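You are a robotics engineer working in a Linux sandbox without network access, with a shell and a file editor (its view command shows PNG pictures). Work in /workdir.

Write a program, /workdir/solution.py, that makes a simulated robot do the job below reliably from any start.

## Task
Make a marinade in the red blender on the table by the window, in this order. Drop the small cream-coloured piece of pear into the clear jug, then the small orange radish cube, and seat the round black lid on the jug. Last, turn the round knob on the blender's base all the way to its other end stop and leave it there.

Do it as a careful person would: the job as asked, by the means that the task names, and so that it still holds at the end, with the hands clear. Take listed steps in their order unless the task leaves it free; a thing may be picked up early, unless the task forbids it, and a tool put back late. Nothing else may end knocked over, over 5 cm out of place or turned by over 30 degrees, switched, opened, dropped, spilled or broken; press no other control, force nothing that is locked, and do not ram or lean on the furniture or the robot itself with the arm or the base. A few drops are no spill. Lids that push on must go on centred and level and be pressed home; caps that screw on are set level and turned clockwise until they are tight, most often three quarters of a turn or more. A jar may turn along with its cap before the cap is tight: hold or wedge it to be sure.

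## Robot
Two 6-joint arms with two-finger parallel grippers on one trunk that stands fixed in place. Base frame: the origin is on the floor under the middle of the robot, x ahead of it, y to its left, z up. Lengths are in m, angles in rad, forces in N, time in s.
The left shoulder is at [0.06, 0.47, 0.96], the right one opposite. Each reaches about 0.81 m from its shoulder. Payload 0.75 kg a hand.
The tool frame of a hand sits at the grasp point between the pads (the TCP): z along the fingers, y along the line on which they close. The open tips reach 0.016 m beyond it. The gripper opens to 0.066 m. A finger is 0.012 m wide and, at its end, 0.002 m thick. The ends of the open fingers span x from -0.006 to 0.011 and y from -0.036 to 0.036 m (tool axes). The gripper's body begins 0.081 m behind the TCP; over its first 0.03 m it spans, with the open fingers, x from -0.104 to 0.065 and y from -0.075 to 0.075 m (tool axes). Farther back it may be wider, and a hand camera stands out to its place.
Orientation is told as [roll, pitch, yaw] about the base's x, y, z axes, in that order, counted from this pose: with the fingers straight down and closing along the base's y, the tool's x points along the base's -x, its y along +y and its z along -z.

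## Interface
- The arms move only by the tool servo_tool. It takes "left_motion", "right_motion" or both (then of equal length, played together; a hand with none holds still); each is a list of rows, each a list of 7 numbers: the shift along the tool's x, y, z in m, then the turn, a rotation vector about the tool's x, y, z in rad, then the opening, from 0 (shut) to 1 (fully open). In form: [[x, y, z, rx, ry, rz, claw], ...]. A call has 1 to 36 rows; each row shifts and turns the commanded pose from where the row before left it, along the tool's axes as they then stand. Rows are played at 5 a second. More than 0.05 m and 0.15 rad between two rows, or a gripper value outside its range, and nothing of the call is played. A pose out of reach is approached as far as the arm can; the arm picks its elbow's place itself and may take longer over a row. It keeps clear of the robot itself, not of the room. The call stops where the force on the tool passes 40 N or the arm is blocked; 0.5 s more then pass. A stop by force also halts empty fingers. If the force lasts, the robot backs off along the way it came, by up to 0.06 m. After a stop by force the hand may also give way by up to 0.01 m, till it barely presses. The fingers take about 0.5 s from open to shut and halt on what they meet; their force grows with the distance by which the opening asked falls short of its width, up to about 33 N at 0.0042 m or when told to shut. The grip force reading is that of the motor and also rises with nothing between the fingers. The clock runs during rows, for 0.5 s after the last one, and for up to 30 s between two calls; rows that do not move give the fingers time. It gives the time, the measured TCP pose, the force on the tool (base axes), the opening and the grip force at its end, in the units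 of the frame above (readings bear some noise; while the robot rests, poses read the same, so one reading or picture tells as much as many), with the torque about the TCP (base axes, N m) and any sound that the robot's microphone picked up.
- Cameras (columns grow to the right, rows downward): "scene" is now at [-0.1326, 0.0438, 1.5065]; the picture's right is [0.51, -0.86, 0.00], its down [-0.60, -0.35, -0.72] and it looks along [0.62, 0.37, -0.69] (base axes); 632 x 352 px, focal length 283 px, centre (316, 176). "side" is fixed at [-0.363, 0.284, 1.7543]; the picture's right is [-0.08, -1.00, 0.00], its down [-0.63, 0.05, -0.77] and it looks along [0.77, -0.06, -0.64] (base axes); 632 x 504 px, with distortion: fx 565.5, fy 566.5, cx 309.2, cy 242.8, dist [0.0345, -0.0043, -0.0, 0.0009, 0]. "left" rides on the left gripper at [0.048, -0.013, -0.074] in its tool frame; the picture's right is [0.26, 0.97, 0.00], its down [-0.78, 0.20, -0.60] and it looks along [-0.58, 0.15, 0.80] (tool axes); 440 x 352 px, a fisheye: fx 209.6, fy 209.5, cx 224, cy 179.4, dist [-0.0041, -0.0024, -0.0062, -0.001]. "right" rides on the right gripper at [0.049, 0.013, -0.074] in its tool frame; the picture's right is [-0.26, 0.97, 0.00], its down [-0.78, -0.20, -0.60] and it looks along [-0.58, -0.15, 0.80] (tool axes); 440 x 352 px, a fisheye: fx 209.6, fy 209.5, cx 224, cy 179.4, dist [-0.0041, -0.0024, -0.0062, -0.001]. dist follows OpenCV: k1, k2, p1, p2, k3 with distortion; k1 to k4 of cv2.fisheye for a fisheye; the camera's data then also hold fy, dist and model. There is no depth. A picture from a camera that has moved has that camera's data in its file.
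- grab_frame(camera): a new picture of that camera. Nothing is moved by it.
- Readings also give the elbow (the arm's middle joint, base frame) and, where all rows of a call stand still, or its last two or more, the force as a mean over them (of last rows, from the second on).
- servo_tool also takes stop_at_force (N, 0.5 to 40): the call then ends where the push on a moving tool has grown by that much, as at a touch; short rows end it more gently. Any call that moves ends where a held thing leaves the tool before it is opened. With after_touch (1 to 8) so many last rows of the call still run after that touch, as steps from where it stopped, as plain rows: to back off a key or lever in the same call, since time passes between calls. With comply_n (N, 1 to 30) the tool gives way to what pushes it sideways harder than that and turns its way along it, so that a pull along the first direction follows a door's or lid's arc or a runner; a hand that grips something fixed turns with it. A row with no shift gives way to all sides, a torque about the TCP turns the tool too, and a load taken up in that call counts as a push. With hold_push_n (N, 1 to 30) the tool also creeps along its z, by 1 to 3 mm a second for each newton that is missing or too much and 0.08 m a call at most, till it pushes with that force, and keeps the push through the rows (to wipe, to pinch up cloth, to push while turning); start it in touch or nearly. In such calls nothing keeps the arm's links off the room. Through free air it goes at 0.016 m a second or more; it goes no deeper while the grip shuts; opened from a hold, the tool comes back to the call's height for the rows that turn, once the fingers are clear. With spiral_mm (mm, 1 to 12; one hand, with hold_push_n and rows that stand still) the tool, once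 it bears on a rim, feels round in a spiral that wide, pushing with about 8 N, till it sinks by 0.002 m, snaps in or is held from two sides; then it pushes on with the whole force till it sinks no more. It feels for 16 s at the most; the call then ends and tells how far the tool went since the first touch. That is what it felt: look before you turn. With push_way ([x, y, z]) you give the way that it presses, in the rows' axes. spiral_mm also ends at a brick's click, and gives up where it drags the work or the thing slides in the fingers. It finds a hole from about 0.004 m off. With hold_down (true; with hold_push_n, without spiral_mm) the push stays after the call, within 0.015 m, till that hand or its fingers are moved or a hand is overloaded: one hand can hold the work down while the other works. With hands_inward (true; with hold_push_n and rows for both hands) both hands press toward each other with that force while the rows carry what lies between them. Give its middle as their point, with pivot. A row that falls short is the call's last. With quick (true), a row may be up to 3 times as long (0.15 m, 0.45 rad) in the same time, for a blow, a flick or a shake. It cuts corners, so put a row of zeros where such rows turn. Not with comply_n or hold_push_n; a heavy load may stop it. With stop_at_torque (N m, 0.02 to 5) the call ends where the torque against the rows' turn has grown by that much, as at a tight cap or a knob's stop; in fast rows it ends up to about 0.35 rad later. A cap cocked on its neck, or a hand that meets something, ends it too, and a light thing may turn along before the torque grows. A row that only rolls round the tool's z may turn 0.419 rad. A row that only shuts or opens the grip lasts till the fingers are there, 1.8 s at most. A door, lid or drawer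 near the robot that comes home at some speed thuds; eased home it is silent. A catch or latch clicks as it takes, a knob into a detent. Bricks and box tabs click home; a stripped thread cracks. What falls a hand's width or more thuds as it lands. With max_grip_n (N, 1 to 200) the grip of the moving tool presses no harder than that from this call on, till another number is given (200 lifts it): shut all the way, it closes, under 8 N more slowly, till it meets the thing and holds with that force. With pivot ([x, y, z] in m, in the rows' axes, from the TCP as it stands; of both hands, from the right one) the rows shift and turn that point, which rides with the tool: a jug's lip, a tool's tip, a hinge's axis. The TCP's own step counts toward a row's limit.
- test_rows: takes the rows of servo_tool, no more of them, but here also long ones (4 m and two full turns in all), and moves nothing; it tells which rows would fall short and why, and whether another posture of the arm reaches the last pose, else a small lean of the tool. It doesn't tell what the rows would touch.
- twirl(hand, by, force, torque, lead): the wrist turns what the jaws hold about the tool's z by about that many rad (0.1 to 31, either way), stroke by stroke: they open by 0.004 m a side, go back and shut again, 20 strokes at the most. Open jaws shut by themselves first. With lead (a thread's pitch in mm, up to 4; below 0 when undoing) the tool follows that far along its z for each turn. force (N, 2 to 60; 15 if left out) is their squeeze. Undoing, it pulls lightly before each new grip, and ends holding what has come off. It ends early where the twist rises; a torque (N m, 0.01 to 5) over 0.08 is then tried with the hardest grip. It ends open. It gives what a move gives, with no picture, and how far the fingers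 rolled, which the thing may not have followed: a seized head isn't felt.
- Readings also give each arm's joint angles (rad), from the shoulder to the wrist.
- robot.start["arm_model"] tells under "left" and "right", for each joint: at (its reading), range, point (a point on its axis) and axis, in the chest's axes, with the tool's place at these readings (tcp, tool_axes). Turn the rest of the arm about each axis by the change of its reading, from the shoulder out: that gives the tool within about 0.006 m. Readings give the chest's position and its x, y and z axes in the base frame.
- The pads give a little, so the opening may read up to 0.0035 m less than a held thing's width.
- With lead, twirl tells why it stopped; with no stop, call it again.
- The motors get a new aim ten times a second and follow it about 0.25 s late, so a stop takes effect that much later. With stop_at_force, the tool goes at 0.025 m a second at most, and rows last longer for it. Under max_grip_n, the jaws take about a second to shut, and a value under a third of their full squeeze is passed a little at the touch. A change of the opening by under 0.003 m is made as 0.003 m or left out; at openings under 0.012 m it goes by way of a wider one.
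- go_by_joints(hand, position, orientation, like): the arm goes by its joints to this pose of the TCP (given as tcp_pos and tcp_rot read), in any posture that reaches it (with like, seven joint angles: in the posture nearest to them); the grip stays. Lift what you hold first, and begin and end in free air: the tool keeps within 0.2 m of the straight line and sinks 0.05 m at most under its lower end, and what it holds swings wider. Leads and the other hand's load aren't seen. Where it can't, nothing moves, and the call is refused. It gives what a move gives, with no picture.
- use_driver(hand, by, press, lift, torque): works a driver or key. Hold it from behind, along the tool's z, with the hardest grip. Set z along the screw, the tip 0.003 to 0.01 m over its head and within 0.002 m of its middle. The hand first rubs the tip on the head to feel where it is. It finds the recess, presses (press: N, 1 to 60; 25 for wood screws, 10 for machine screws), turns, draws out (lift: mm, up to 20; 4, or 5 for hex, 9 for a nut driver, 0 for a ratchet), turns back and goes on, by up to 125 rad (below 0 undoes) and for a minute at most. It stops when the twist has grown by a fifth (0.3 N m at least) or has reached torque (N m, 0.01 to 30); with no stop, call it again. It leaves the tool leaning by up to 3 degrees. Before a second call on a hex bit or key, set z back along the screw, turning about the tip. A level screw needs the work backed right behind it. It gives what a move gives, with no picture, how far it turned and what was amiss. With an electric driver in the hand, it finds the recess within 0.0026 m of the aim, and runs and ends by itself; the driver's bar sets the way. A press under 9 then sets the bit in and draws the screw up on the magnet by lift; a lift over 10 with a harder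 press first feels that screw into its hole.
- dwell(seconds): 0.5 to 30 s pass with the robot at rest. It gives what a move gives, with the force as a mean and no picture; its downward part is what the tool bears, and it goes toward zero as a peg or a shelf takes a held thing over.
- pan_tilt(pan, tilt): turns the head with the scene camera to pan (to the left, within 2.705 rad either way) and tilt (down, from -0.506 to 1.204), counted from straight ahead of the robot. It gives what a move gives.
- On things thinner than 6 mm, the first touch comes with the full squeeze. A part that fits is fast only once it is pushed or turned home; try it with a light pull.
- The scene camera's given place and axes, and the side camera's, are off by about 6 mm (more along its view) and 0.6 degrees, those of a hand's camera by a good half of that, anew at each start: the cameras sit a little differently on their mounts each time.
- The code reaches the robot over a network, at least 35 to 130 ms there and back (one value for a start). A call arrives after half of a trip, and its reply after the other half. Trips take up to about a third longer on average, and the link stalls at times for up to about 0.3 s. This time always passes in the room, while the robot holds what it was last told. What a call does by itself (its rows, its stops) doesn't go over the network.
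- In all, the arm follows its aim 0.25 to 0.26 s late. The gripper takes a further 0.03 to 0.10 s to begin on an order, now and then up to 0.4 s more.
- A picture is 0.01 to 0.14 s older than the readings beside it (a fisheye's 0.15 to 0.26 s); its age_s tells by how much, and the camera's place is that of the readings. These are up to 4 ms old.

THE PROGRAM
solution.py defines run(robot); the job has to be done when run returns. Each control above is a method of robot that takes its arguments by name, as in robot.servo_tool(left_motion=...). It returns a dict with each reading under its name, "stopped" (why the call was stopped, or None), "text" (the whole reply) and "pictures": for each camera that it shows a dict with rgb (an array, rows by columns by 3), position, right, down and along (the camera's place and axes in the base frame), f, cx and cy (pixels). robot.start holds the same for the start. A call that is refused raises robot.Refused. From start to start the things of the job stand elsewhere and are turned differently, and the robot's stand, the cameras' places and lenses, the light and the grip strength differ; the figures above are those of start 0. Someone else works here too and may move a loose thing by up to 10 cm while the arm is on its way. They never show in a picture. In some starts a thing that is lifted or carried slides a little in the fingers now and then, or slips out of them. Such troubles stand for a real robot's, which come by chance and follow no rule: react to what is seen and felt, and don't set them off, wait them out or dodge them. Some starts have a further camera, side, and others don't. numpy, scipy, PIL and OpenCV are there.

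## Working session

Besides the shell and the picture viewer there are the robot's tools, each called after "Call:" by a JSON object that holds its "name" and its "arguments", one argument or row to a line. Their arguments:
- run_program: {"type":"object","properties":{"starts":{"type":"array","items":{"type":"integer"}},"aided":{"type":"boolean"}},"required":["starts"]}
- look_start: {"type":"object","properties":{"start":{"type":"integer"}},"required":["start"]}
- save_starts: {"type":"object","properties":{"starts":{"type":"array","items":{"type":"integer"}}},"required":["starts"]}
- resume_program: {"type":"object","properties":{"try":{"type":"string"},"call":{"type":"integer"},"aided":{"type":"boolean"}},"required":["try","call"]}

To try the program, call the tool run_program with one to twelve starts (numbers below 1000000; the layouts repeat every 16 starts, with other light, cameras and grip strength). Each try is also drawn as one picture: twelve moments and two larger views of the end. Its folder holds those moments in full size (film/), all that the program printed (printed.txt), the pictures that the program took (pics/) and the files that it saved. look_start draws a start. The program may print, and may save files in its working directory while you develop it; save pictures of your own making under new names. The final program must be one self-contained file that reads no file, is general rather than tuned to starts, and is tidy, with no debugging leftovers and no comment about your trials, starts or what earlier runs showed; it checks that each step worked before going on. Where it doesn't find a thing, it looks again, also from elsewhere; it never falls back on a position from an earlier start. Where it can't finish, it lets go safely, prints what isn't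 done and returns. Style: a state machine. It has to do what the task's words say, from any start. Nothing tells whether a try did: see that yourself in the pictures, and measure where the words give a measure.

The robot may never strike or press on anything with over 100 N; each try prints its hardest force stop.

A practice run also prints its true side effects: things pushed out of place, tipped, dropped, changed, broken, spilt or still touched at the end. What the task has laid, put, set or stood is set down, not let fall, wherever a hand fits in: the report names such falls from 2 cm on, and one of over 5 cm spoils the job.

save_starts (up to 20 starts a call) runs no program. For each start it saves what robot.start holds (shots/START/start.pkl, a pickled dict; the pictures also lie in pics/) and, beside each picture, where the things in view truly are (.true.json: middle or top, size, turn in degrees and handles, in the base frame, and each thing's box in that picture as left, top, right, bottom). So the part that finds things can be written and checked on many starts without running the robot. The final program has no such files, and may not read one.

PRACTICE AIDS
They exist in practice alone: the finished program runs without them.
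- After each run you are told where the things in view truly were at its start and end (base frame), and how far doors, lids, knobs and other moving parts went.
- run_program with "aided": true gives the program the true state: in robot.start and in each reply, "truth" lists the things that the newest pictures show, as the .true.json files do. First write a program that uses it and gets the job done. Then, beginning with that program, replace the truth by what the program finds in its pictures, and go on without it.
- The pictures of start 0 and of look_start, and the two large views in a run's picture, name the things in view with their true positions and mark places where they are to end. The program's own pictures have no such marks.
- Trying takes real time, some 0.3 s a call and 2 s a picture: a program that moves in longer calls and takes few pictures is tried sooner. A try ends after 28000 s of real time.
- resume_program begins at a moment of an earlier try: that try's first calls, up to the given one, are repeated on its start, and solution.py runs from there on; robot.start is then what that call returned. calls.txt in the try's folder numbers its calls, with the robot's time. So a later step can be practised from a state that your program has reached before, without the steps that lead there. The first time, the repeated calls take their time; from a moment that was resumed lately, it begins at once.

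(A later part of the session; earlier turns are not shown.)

```bash
cd /workdir && cat -n src/h_place.py | cut -c4-
```

```text
  1	
  2	
  3	# ---------------------------------------------------------------------------------------------
  4	# The workplace: what is known of it, and the ways to look and move in it
  5	# ---------------------------------------------------------------------------------------------
  6	class Trouble(Exception):
  7	    """A step didn't work."""
  8	
  9	
 10	class Search:
 11	    """Where to look next for a thing: at fair leads, wherever the table hasn't been seen from above, then at faint leads."""
 12	
 13	    LOOKS = 40
 14	    FAINT, FAIR, CLEAR = 0.22, 0.4, 0.55
 15	
 16	    def __init__(self, spots):
 17	        self.unseen = spots
 18	        self.leads, self.visited, self.stands = [], [], []
 19	
 20	    def promise(self, lead):
 21	        return lead.score - 0.25 * sum(apart(lead.centre, place) < 0.03 for place in self.visited)
 22	
 23	    def targets(self, place):
 24	        """The places to look at, from this one on; near ones are preferred."""
 25	        for _ in range(self.LOOKS):
 26	            leads = [lead for lead in self.leads if self.promise(lead) > (self.FAIR if len(self.unseen) else self.FAINT)]
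 27	            if leads:
 28	                place = max(leads, key=lambda lead: self.promise(lead) - 0.1 * apart(lead.centre, place)).centre
 29	            elif len(self.unseen):
 30	                crowd = (norm(self.unseen[:, None] - self.unseen) < 0.1).sum(1)
 31	                place = self.unseen[np.argmax(crowd - 50 * norm(self.unseen - place))]
 32	            else:
 33	                return
 34	            place = at_height(place, TABLE_Z + 0.012)
 35	            self.visited.append(place)
 36	            self.unseen = self.unseen[norm(self.unseen - place) > 0.03]
 37	            yield place
 38	
 39	    def looks(self, target):
 40	        """The options to look at a target, rather from where the camera hasn't been."""
 41	        for cost, poses, tag in looks_down(target, (0.2, 0.25, 0.16)):
 42	            lens = poses[0][0] + poses[0][1] @ LENS
 43	            yield cost + 0.5 * sum(norm(lens - stand) < 0.04 for stand in self.stands), poses, tag
 44	
 45	    def note(self, view, leads):
 46	        """Takes note of a look that hasn't settled the matter."""
 47	        self.stands.append(view.pos)
 48	        self.leads += leads
 49	        if view.registered and len(self.unseen):
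 50	            shown = view.shows(self.unseen[:, None] + 0.03 * circle(UP, 6)).reshape(-1, 6).all(1)
 51	            self.unseen = self.unseen[~shown | (unit(self.unseen - view.pos)[:, 2] > -0.8)]
 52	
 53	
 54	class Workplace:
 55	    HEAD_DOUBT = np.diag([0.017] * 3 + [0.011] * 3) ** 2
 56	
 57	    def __init__(self, robot):
 58	        self.robot = robot
 59	        self.arms = [Arm(robot, side) for side in SHOULDER]
 60	        self.room = Room(self.arms)
 61	        self.arm = None         # the arm at work
 62	        self.cloth = self.blender = self.head = None
 63	        self.found = {}         # where the loose things lie, by name
 64	        self.witnesses = []     # the hands' views of the blender where it now stands
 65	        self.recent = []        # the hands' views that haven't been searched yet
 66	
 67	    def other(self, arm):
 68	        return self.arms[arm is self.arms[0]]
 69	
 70	    def nearest_arm(self):
 71	        return min(self.arms, key=lambda arm: apart(self.blender.foot, SHOULDER[arm.side]))
 72	
 73	    def place_blender(self, blender):
 74	        self.blender = blender
 75	        self.room.things.update(blender_posts(blender))
 76	
 77	    def place(self, kind, match):
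 78	        self.found[kind] = match
 79	        self.room.things[kind] = loose_posts(kind, match.centre)
 80	
 81	    def forget(self, kind):
 82	        self.found.pop(kind, None)
 83	        self.room.things.pop(kind, None)
 84	
 85	    def in_reach(self, points):
 86	        """Whether these places lie on the table, and not behind the blender."""
 87	        ahead = (points - self.blender.foot) @ heading(self.blender.facing)
 88	        return (self.cloth.margin(points) > -0.04) & (ahead > -0.15)
 89	
 90	    def spots(self, away, margin):
 91	        """Places on the table, a check apart, at least so far away from the blender's axis and within the edges."""
 92	        points = self.cloth.grid(self.blender.foot, self.cloth.REACH, 1)[0].reshape(-1, 3)
 93	        return points[self.in_reach(points) & (norm(points - self.blender.foot) > away) & (self.cloth.margin(points) > margin)]
 94	
 95	    # -- looking ------------------------------------------------------------------------------
 96	    def without_arms(self, view, holder=None):
 97	        for arm in self.arms:
 98	            centres, radii = arm.balls()
 99	            part = FINGERS if arm is holder else np.r_[:len(tool_balls(0)), -len(LINK_RADII):0]
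100	            view.hide_balls(centres[0, part], radii[part])
101	        return view
102	
103	    def overview(self):
104	        """A picture of the scene camera, placed by the cloth once that has been found."""
105	        view = View(self.robot.grab_frame(camera="scene")["pictures"]["scene"])
106	        if self.head:
107	            view = view.placed(*self.head)
108	            view.registered = True
109	        return self.without_arms(view)
110	
111	    def take_bearings(self):
112	        """Finds the cloth and the blender with the scene camera, if they show where it looks."""
113	        view = self.overview()
114	        foot = Blender.spot(view)
115	        self.cloth = None if foot is None else Cloth.find(view, foot)
116	        fit = self.cloth and self.cloth.register(view, self.HEAD_DOUBT)
117	        if not fit:
118	            return False
119	        view = fit[0]
120	        blender, agree = Blender.fit([view], foot, reach=0.04)
121	        if agree < 0.3 or view.project(blender.mouth + 0.06 * UP).min() < 30:
122	            return False
123	        self.head = view.pos, view.rot
124	        self.cloth.extend(view)
125	        self.place_blender(blender)
126	        return True
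127	
128	    def glance(self, arm):
129	        """A picture of a hand's camera, placed by the arm."""
130	        arm.wait()
131	        return self.without_arms(arm.picture(), arm)
132	
133	    def look(self, arm):
134	        """A picture of a hand's camera; where it shows the cloth, that places it and the arm learns from it."""
135	        view = self.glance(arm)
136	        fit = arm.register(view, self.cloth)
137	        if fit is None:
138	            return view
139	        view, covariance = fit
140	        if len(arm.sightings) < 2:
141	            # The checks are all alike, so the blender has to tell which is which.
142	            shifted = [view.placed(view.pos + self.cloth.axes @ shift * CHECK, view.rot)
143	                       for shift in itertools.product((0, -1, 1), repeat=2)]
144	            view = max(shifted, key=lambda other: self.blender.agreement(other) + 12 * (other is shifted[0]))
145	        arm.learn(view, covariance)
146	        self.cloth.extend(view)
147	        if apart(view.pos, self.blender.foot) > 0.17 and self.blender.shows_in(view):
148	            self.witnesses.append(view)
149	        return view
150	
151	    def calibrate(self, arm):
152	        """Looks at the cloth with the wrist rolled in different ways, unless the arm has done so."""
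153	        spots = self.spots(0.13, 0)
154	        front = self.blender.foot + 0.2 * heading(self.blender.facing)
155	        awkward = (norm(spots - front) + 2 * np.maximum(0, 0.08 - self.cloth.margin(spots))
156	                   + 3 * np.maximum(0, norm(spots - SHOULDER[arm.side]) - 0.58))
157	        spots = spots[np.argsort(awkward)[:12]]
158	        while arm.rolls_wanted and len(arm.rolls_seen) < 3:
159	            roll = arm.rolls_wanted[0]
160	            options = [(cost + 0.1 * rank, poses, tag) for rank, spot in enumerate(spots)
161	                       for cost, poses, tag in looks_down(spot, (0.28, 0.22), [bearing(spot - SHOULDER[arm.side]) + roll])]
162	            if self.reach(arm, options):
163	                self.recent.append(self.look(arm))
164	                arm.rolls_seen += [roll] * self.recent[-1].registered
165	            arm.rolls_wanted.pop(0)
166	        if not arm.sightings:
167	            raise Trouble(f"the {arm.side} hand's camera doesn't make out the cloth")
168	
169	    def update_blender(self):
170	        """Finds the blender anew, and tells whether it stands elsewhere than was thought."""
171	        view, old = self.overview(), self.blender
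172	        foot = Blender.spot(view)
173	        if foot is not None:
174	            blender, agree = Blender.fit([view], foot, reach=0.04)
175	            if agree > 0.42 and blender.shows_in(view) and apart(blender.foot, old.foot) > 0.012:
176	                self.witnesses = []
177	                self.place_blender(blender)
178	        blender, agree = Blender.fit(self.witnesses[-6:] + [view], self.blender.foot, self.blender.facing, 0.01)
179	        if agree > 0.25:
180	            self.place_blender(blender)
181	        return apart(self.blender.foot, old.foot) > 0.01
182	
183	    # -- moving -------------------------------------------------------------------------------
184	    def travel(self, arm, way, pace):
185	        """Follows the path that way() gives, and slowly once more after a stop. False if there is none."""
186	        for speed in (pace, pace / 3):
187	            path = way()
188	            if path is None:
189	                return False
190	            held = arm.holds()
191	            done = arm.follow(path, speed) and arm.settle(path[-1])
192	            if held and not arm.holds():
193	                raise Trouble(f"the {arm.side} hand has lost what it held")
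194	            if done:
195	                return True
196	        raise Trouble(f"the {arm.side} arm didn't get where it was sent")
197	
198	    def go(self, arm, goal):
199	        """Takes the arm to a posture by a free way, which with a load leads over the table if it can."""
200	        def way():
201	            least = min(0.04, self.cloth.margin(arm.pose(np.array([arm.posture(), goal]))[0]).min() - 0.005)
202	            path = self.room.route(arm, goal, lambda places: self.cloth.margin(places) > least) if arm.holds() else None
203	            return self.room.route(arm, goal) if path is None else path
204	
205	        return self.travel(arm, way, arm.FAST)
206	
207	    def slide(self, pos, rot):
208	        """Takes the working hand straight to a pose."""
209	        self.travel(self.arm, lambda: self.arm.line(pos, rot), self.arm.SLOW)
210	
211	    def press(self, pos, rot):
212	        """Eases the working hand toward a pose that it may not reach; it presses as it falls short."""
213	        self.arm.follow(self.arm.line(pos, rot), self.arm.CREEP, free=False)
214	
215	    def reach(self, arm, options, opening=None, handled=()):
216	        """Takes the arm to the first pose of the best option that it can get to; gives the plan, or None."""
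217	        for plan in itertools.islice(self.room.plans(arm, options, opening, handled), 5):
218	            if self.go(arm, plan.path[0]):
219	                return plan
220	        return None
221	
222	    def parking(self, arm):
223	        """The posture that the arm had at first, turned away from the blender if that is near."""
224	        outward = np.array([1 if arm.side == "left" else -1, 0, 0, 0, 0, 0])
225	        choices = arm.rest + np.array([0, 0.4, -0.4, 0.8, 1.2])[:, None] * outward
226	        return choices[np.argmax(np.minimum(norm(forward(arm.side, choices)[0] - self.blender.mouth), 0.27))]
227	
228	    def parked(self, arm):
229	        return norm(self.parking(arm) - arm.posture()) < 0.2
230	
231	    def park(self, arm):
232	        for _ in range(3):
233	            if self.parked(arm) or self.go(arm, self.parking(arm)):
234	                return
235	
236	    def engage(self, arm):
237	        """Makes this arm the one at work."""
238	        self.park(self.other(arm))
239	        self.arm = arm
240	        self.calibrate(arm)
241	
242	    def approach(self, options, opening=None, handled=()):
243	        """Like reach, by the arm that its options suit best, with the fingers opened so far."""
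244	        options = {arm: list(options(arm)) for arm in self.arms}
245	        plans = filter(None, (self.room.best(arm, options[arm], opening, handled) for arm in self.arms))
246	        for arm in [plan.arm for plan in sorted(plans, key=lambda plan: plan.cost + (plan.arm is not self.arm))]:
247	            self.engage(arm)
248	            if opening:
249	                arm.grip(opening)
250	            plan = self.reach(arm, options[arm], opening, handled)
251	            if plan:
252	                return plan
253	        return None
254	
255	    def let_go(self):
256	        """Opens the working hand if anything is in it, and draws it back along its fingers if it is near a thing."""
257	        arm = self.arm
258	        arm.relax()
259	        arm.load = np.zeros((0, 4))
260	        if arm.holds():
261	            arm.grip(arm.width + 0.025)
262	        if self.room.clearance(arm, arm.posture()[None])[0] < 0.02:
263	            pos, rot = arm.pose()
264	            self.slide(pos - 0.05 * rot[:, 2] + 0.012 * UP, rot)
265	        arm.grip(FULL_OPENING)
```

```bash
cd /workdir && cat -n src/i_job.py | cut -c4-
```

```text
  1	
  2	
  3	# ---------------------------------------------------------------------------------------------
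  4	# The job
  5	# ---------------------------------------------------------------------------------------------
  6	class Job(Workplace):
  7	    """A state machine: each state is a method that returns the next state.
  8	
  9	    survey -> find -> pick_piece -> carry_piece -> drop_piece               (pear, then radish)
 10	           -> find -> pick_lid -> carry_lid -> align_lid -> press_lid -> check_lid
 11	           -> reach_dial -> turn_dial -> check_dial -> finish
 12	    A carry that is out of reach leads to hand_over, and a step that fails to recover.
 13	    """
 14	
 15	    STEPS = {"pear": "drop the pear into the jug", "radish": "drop the radish into the jug",
 16	             "lid": "seat the lid on the jug", "dial": "turn the knob to its other end stop"}
 17	    PATIENCE, LID_SHOWS = 10, 0.47
 18	    PIECE_OPENING, PIECE_FORCE = 0.052, 6
 19	    LID_TILTS, LID_FORCE, SEATED = np.radians(np.arange(30, 75, 5)), 200, -0.013 * UP
 20	    DIAL_OPENING, DIAL_FORCE, DIAL_STOP = 0.05, 12, np.radians(120)
 21	
 22	    def __init__(self, robot):
 23	        super().__init__(robot)
 24	        self.todo = list(self.STEPS)
 25	        self.visits = Counter()             # how often each state has come up in this step
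 26	        self.doubts = []                    # where this step's thing didn't show from close by
 27	        self.misses = []                    # where the fingers shut on nothing
 28	        self.held = self.level = None       # the held thing's foot in the tool frame; the tool's axes that keep it level
 29	        self.jug_before = None              # a view of the jug without this step's piece
 30	        self.delivered = False              # whether the hand has let this step's thing go where it belongs
 31	        self.aim = None                     # where the lid's foot is to enter the jug
 32	        self.stroke = self.angle = None     # the plan for turning the knob, and how far that is turned
 33	
 34	    def run(self):
 35	        state = self.survey
 36	        while state:
 37	            self.visits[state] += 1
 38	            if self.visits[state] > self.PATIENCE:
 39	                state = self.give_up
 40	            try:
 41	                state = state()
 42	            except (Trouble, self.robot.Refused, ValueError, cv2.error) as trouble:
 43	                print(f"{state.__name__}: {trouble}")
 44	                state = None if state in (self.give_up, self.finish) else self.recover
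 45	        print("Not done: " + "; ".join(self.STEPS[step] for step in self.todo) if self.todo else "The job is done.")
 46	
 47	    def next_step(self):
 48	        self.todo.pop(0)
 49	        self.visits.clear()
 50	        self.doubts, self.misses, self.delivered = [], [], False
 51	        self.jug_before = self.overview()
 52	        return self.reach_dial if self.todo == ["dial"] else self.find if self.todo else self.finish
 53	
 54	    # -- finding things -----------------------------------------------------------------------
 55	    def survey(self):
 56	        pans = [0.0, 0.6, -0.6, 1.2, -1.2, 2.0, -2.0]
 57	        while not self.take_bearings():
 58	            if not pans:
 59	                print("The blender doesn't show.")
 60	                return self.give_up
 61	            self.robot.pan_tilt(pan=pans.pop(0), tilt=0.75)
 62	            self.robot.dwell(seconds=0.5)
 63	        self.jug_before = self.overview()
 64	        self.note_things([self.jug_before], self.todo)
 65	        self.engage(self.nearest_arm())
 66	        return self.find
 67	
 68	    def sightings(self, view, kind, expected=None):
 69	        """The places where a view may show a loose thing, the likeliest first."""
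 70	        view = view.placed(view.pos, view.rot)
 71	        self.blender.hide(view)
 72	        if kind == "lid":
 73	            foot, agree = find_lid(view, self.cloth)
 74	            matches = [Match(agree + 0.15, foot, 0.0)]
 75	        else:
 76	            if "lid" in self.found:
 77	                view.hide(self.found["lid"].centre + rings(LID_PROFILE, 24), 1)
 78	            matches = [match._replace(score=match.score - 0.1 * self.missed(match.centre))
 79	                       for match in find_piece(view, self.cloth, kind, expected)]
 80	        return sorted((match for match in matches if match.score > Search.FAINT and self.in_reach(match.centre)), key=likeliest)
 81	
 82	    def missed(self, place):
 83	        return sum(apart(place, miss) < 0.006 for miss in self.misses)
 84	
 85	    def first_doubt(self, place):
 86	        """Takes note that the thing didn't show here from close by, and tells whether that is news."""
 87	        self.doubts.append(place)
 88	        return all(apart(place, earlier) > 0.006 for earlier in self.doubts[:-1])
 89	
 90	    def note_things(self, views, kinds):
 91	        """Takes note of the loose things that these views show clearly, so that the arms keep off them."""
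 92	        for kind in ("lid", "radish"):
 93	            matches = [match for view in views if kind in kinds for match in self.sightings(view, kind) if match.score > 0.6]
 94	            if matches:
 95	                self.place(kind, min(matches, key=likeliest))
 96	
 97	    def find(self):
 98	        """Looks from straight above at each lead, then at the rest of the table, till the thing shows."""
 99	        kind = self.todo[0]
100	        views, self.recent = self.recent + [self.overview()], []
101	        search = Search(self.spots(0.1, -0.03))
102	        if kind in self.found:
103	            search.leads.append(self.found[kind]._replace(score=0.6))
104	        self.forget(kind)
105	        self.note_things(views, self.todo)
106	        search.leads += [match for view in views for match in self.sightings(view, kind)]
107	        best = Match(0.0, None, 0.0)
108	        for target in search.targets(self.arm.pose()[0]):
109	            if self.approach(lambda arm: search.looks(target)):
110	                view = self.look(self.arm)
111	                matches = self.sightings(view, kind, target)
112	                best = min([best] + [match for match in matches if apart(match.centre, target) < 0.025], key=likeliest)
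113	                if best.score > max([Search.CLEAR] + [match.score - 0.15 for match in matches]):
114	                    self.recent = [view]
115	                    self.note_things([view], self.todo[1:2] if kind == "pear" else [])
116	                    break
117	                search.note(view, matches + self.sightings(self.overview(), kind))
118	        if best.score < Search.CLEAR and (self.delivered or kind != "lid" and self.jug_has_gained()):
119	            return self.next_step()
120	        if best.score < Search.FAIR:
121	            print(f"The {kind} doesn't show.")
122	            return self.give_up
123	        self.place(kind, best)
124	        return self.pick_lid if kind == "lid" else self.pick_piece
125	
126	    def take_hold(self, foot):
127	        """Takes note of how the thing that stood on this foot sits in the hand."""
128	        pos, self.level = self.arm.pose()
129	        self.held = (foot - pos) @ self.level * (1, 0, 1)
130	        self.delivered = False
131	        self.forget(self.todo[0])
132	
133	    def held_poses(self, place, lifts):
134	        """The options to have the held thing level at these heights over a place."""
135	        return poses_over(self.arm, place, self.held, [np.arccos(-self.level[2, 2])], lifts)
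136	
137	    # -- the pear and the radish --------------------------------------------------------------
138	    def pinch(self, kind, pos, rot):
139	        """Shuts the fingers on a piece at this pose, and tells whether they have it.
140	
141	        A piece whose width is none of its sides sits askew. Then they shut anew from one side, which pushes it square.
142	        """
143	        arm = self.arm
144	        beside = pos + np.outer((0.01, -0.01), rot[:, 1])
145	        postures_beside = np.array([arm.posture_for(place, rot, arm.posture()) for place in beside])
146	        roomier = np.argmax(self.room.clearance(arm, postures_beside, self.PIECE_OPENING, ["table", kind]))
147	        for place in 3 * [pos, beside[roomier]]:
148	            arm.grip(self.PIECE_OPENING)
149	            self.slide(place, rot)
150	            width = arm.grip(0, self.PIECE_FORCE)
151	            if not 0.014 < width < 0.038:
152	                return False
153	            if any(side - 0.0025 < width < side for side in PIECE_SIZE[kind]):
154	                break
155	        return True
156	
157	    def pick_piece(self):
158	        kind = self.todo[0]
159	        _, centre, yaw = self.found[kind]
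160	
161	        def grasps(arm):
162	            detour = 0 if self.room.best(arm, drops(arm, self.blender)) else 5
163	            return [(cost + detour, poses, tag) for cost, poses, tag in piece_grasps(kind, centre, yaw)]
164	
165	        plan = self.approach(grasps, self.PIECE_OPENING, ["table", kind])
166	        if plan is None:
167	            raise Trouble(f"no hand gets at the {kind}")
168	        self.recent = [self.look(self.arm)]
169	        matches = self.sightings(self.recent[0], kind, centre)
170	        there = matches and matches[0].score > Search.FAIR and apart(matches[0].centre, centre) < 0.008
171	        if not there and self.first_doubt(centre):
172	            return self.find
173	        if not self.pinch(kind, *plan.poses[1]):
174	            self.misses.append(centre)
175	            self.let_go()
176	            return self.find
177	        self.recent = []
178	        self.take_hold(at_height(centre, TABLE_Z))
179	        self.slide(*plan.poses[0])
180	        return self.carry_piece
181	
182	    def carry_piece(self):
183	        if not self.reach(self.arm, drops(self.arm, self.blender)):
184	            return self.hand_over
185	        return self.carry_piece if self.update_blender() else self.drop_piece
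186	
187	    def jug_has_gained(self):
188	        """Whether a new warm spot shows on the floor of the jug."""
189	        change = self.blender.floor_warmth(self.overview()) - self.blender.floor_warmth(self.jug_before)
190	        change = change[np.isfinite(change)]
191	        return len(change) > 50 and change.max() - np.median(change) > 7
192	
193	    def drop_piece(self):
194	        self.jug_before = self.overview()
195	        self.arm.wait()
196	        if not self.arm.holds():
197	            raise Trouble(f"the {self.todo[0]} has slipped out")
198	        self.arm.grip(self.PIECE_OPENING)
199	        self.delivered = True
200	        if self.jug_has_gained():
201	            return self.next_step()
202	        self.park(self.arm)
203	        return self.next_step() if self.jug_has_gained() else self.find
204	
205	    # -- the lid ------------------------------------------------------------------------------
206	    def pick_lid(self):
207	        foot = self.found["lid"].centre
208	
209	        def grasps(arm):
210	            for tilt in self.LID_TILTS:
211	                seating = self.room.best(arm, lid_seatings(arm, self.blender, tilt), 0.05, ["lid", "jug"])
212	                for cost, poses, tag in lid_grasps(arm, foot, tilt):
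213	                    yield cost + (seating.cost if seating else 10) + 3 * (tilt == self.LID_TILTS[-1]), poses, tag
214	
215	        plan = self.approach(grasps, FULL_OPENING, ["lid"] if foot[2] < TABLE_Z + 0.1 else ["lid", "jug"])
216	        if plan is None:
217	            raise Trouble("no hand gets at the lid")
218	        seen, _, agree = fit_raised_lid([self.look(self.arm), self.overview()], foot)
219	        self.recent = []
220	        if (agree < 0.25 or apart(seen, foot) > 0.008) and self.first_doubt(foot):
221	            return self.recover
222	        pos, rot = plan.poses[1]
223	        self.slide(pos + 0.008 * UP, rot)
224	        self.press(pos - 0.002 * UP, rot)
225	        if norm(self.arm.pose()[0] - pos) > 0.007 or not 0.044 < self.arm.grip(0, self.LID_FORCE) < 0.054:
226	            raise Trouble("the fingers have missed the lid's handle")
227	        self.take_hold(foot)
228	        self.arm.load = np.array([(*(self.held + (0.058 * spoke + 0.012 * UP) @ self.level), 0.016) for spoke in circle(UP, 12)])
229	        self.slide(*plan.poses[0])
230	        return self.carry_lid
231	
232	    def carry_lid(self):
233	        self.update_blender()
234	        plan = self.reach(self.arm, self.held_poses(self.blender.mouth, (0.03, 0.01, -0.015)), None, ["jug", "handle"])
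235	        if plan is None:
236	            return self.hand_over
237	        self.level = plan.poses[0][1]
238	        return self.align_lid
239	
240	    def views_of_mouth(self):
241	        """The jug's mouth as the idle hand and the scene camera see it."""
242	        watcher = self.other(self.arm)
243	        if self.parked(watcher):
244	            self.reach(watcher, looks_across(watcher, self.blender.mouth))
245	        views = [] if self.parked(watcher) else [self.look(watcher)]
246	        return [view for view in views + [self.overview()] if view.registered]
247	
248	    def lid_in_hand(self):
249	        """The foot and the axis of the held lid; takes note of it if it has shifted in the fingers."""
250	        view = self.glance(self.arm)
251	        pos, rot = self.arm.pose()
252	        foot, axis = pos + rot @ self.held, rot @ self.level[2]
253	        fits = [fit_held_lid(view, foot + shift * rot[:, 2], turn(pitch * rot[:, 1]) @ axis)
254	                for shift, pitch in itertools.product((0, 0.005), (0, 0.12, -0.12))]
255	        seen, seen_axis, agree = max(fits, key=lambda fit: fit[2] - 20 * norm(fit[0] - foot) - norm(fit[1] - axis))
256	        if agree > 0.4 and (norm(seen - foot) > 0.003 or norm(seen_axis - axis) > 0.05):
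257	            foot, axis = seen, seen_axis
258	            self.held, self.level = (foot - pos) @ rot, turn(np.cross(axis, UP)) @ rot
259	        return foot, axis
260	
261	    def hover(self, lift):
262	        self.slide(self.aim + lift * UP - self.level @ self.held, self.level)
263	
264	    def align_lid(self):
265	        """Brings the lid level and centred just over the rim.
266	
267	        The hand's own idea of the lid's place counts for less after each failed press, and the aim roams.
268	        """
269	        self.lid_in_hand()
270	        self.views_of_mouth()
271	        if self.update_blender():
272	            return self.carry_lid
273	        failures = self.visits[self.press_lid]
274	        self.aim = self.blender.mouth
275	        self.hover(0.012)
276	        foot = self.lid_in_hand()[0]
277	        seen, _, agree = fit_raised_lid(self.views_of_mouth(), foot, 0.002 * (1 + min(failures, 2)))
278	        self.aim = self.aim - (seen - foot) * (1, 1, 0) * (agree > 0.3) + 0.0035 * (failures > 1) * heading(2.4 * failures)
279	        self.hover(0.004)
280	        return self.press_lid
281	
282	    def press_lid(self):
283	        seat = self.aim + self.SEATED
284	        pos = seat - self.level @ self.held
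285	        self.press(pos - 0.002 * UP, self.level)
286	        self.press(pos - (0.008 + 0.006 * min(self.visits[self.press_lid], 3)) * UP, self.level)
287	        self.arm.relax()
288	        if self.arm.holds() and self.lid_in_hand()[0][2] > seat[2] + 0.004:
289	            self.hover(0.022)
290	            return self.align_lid
291	        self.place("lid", Match(1.0, seat, 0.0))
292	        self.let_go()
293	        self.delivered = True
294	        return self.check_lid
295	
296	    def check_lid(self):
297	        """Looks whether the lid sits centred, level and home; one camera alone, or a second seating, has more leeway."""
298	        self.park(self.arm)
299	        views, seat = self.views_of_mouth(), self.blender.mouth + self.SEATED
300	        fits = [fit_raised_lid(views, seat + shift, 0.006) for shift in 0.011 * np.vstack([np.zeros(3), np.eye(3), -np.eye(3)])]
301	        foot, axis, agree = max(fits, key=lambda fit: fit[2] - 8 * norm(fit[0] - seat))
302	        if agree < (0.35 if self.delivered else self.LID_SHOWS):
303	            return self.find
304	        self.place("lid", Match(1.0, foot, 0.0))
305	        misfit = max(apart(foot, seat) / 0.007, (foot[2] - seat[2]) / 0.004, norm(axis - UP) / 0.047)
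306	        leeway = 1.0 if len(views) > self.visits[self.check_lid] else 1.4
307	        return self.next_step() if misfit < leeway else self.pick_lid
308	
309	    # -- the dial -----------------------------------------------------------------------------
310	    def read_dial(self, expected):
311	        angle, clarity = self.blender.dial_angle(self.look(self.arm))
312	        return angle if clarity > 0.35 else expected
313	
314	    def reach_dial(self):
315	        del self.visits[self.turn_dial]
316	        for arm in (self.other(self.arm), self.arm):
317	            self.park(arm)
318	        for _ in range(2):
319	            self.update_blender()
320	            self.stroke = self.approach(lambda arm: dial_strokes(self.blender), self.DIAL_OPENING, ["dial", "base"])
321	            if self.stroke is None:
322	                raise Trouble("no hand gets at the knob")
323	            self.angle = self.read_dial(0.0)
324	        self.slide(*self.stroke.poses[1])
325	        return self.turn_dial
326	
327	    def turn_dial(self):
328	        """One stroke. The last one goes a little past the stop, where the light grip slips."""
329	        arm, quarter = self.arm, self.stroke.tag / 4
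330	        quarters = int(np.clip(np.ceil((self.DIAL_STOP + 0.17 - self.angle) / quarter), 1, 4))
331	        swing = [arm.posture_for(*pose, near) for pose, near in zip(self.stroke.poses[1:6], self.stroke.path[1:6])]
332	        here, first = np.argmin(norm(swing - arm.posture())), 4 - quarters
333	        if here != first:
334	            self.travel(arm, lambda: through(swing[here:first + 1] or swing[first:here + 1][::-1]), arm.SLOW)
335	        if not 0.027 < arm.grip(0, self.DIAL_FORCE) < 0.038:
336	            raise Trouble("the fingers have missed the knob")
337	        arm.follow(through(swing[first:]), arm.SLOW, free=False)
338	        arm.grip(self.DIAL_OPENING)
339	        aim = self.angle + quarters * quarter
340	        self.angle = self.read_dial(min(aim, self.DIAL_STOP))
341	        return self.check_dial if aim > self.DIAL_STOP + 0.1 and self.angle > self.DIAL_STOP - 0.15 else self.turn_dial
342	
343	    def check_dial(self):
344	        self.slide(*self.stroke.poses[6])
345	        return self.next_step() if self.read_dial(self.angle) > self.DIAL_STOP - 0.25 else self.reach_dial
346	
347	    def finish(self):
348	        for arm in (self.arm, self.other(self.arm)):
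349	            self.park(arm)
350	
351	    # -- when it doesn't go straight ----------------------------------------------------------
352	    def set_down(self, awkwardness):
353	        """Sets what the hand holds on a free spot of the table, the least awkward one that it can."""
354	        options = [(cost + awkwardness(spot), poses, spot) for spot in self.spots(0.13, 0.04)
355	                   for cost, poses, _ in self.held_poses(spot, (0.05, 0.008, 0))]
356	        plan = self.reach(self.arm, options, None, ["table"])
357	        if plan is None:
358	            raise Trouble(f"there is no room to set the {self.todo[0]} down")
359	        self.slide(*plan.poses[1])
360	        self.press(plan.poses[2][0] - 0.002 * UP, plan.poses[2][1])
361	        self.place(self.todo[0], Match(1.0, plan.tag, 0.0))
362	        self.let_go()
363	
364	    def hand_over(self):
365	        """Sets the thing down where the arm next to the blender takes it up well."""
366	        shoulder = SHOULDER[self.nearest_arm().side]
367	        self.set_down(lambda spot: 10 * abs(apart(spot, shoulder) - 0.48) + 20 * max(0, 0.22 - apart(spot, self.blender.foot)))
368	        self.engage(self.nearest_arm())
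369	        return self.find
370	
371	    def recover(self):
372	        """Goes on from what the fingers and the scene camera tell."""
373	        if self.arm is None:
374	            return self.survey
375	        kind = self.todo[0]
376	        self.arm.wait()
377	        if kind == "lid" and self.arm.holds() and len(self.arm.load):
378	            return self.carry_lid
379	        if kind in PIECE_SIZE and self.arm.holds():
380	            return self.carry_piece
381	        below = at_height(self.arm.pose()[0], TABLE_Z)
382	        self.let_go()
383	        if kind == "dial":
384	            return self.reach_dial
385	        self.found.setdefault(kind, Match(0.0, below, 0.0))
386	        self.park(self.arm)
387	        on_jug = kind == "lid" and fit_raised_lid([self.overview()], self.blender.mouth + self.SEATED)[2] > self.LID_SHOWS
388	        return self.check_lid if on_jug else self.find
389	
390	    def give_up(self):
391	        if self.arm is None:
392	            return None
393	        if self.arm.holds() and self.todo[0] != "dial":
394	            self.set_down(lambda spot: 5 * apart(spot, self.arm.pose()[0]))
395	        self.let_go()
396	        return self.finish
397	
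398	
399	def run(robot):
400	    Job(robot).run()
```

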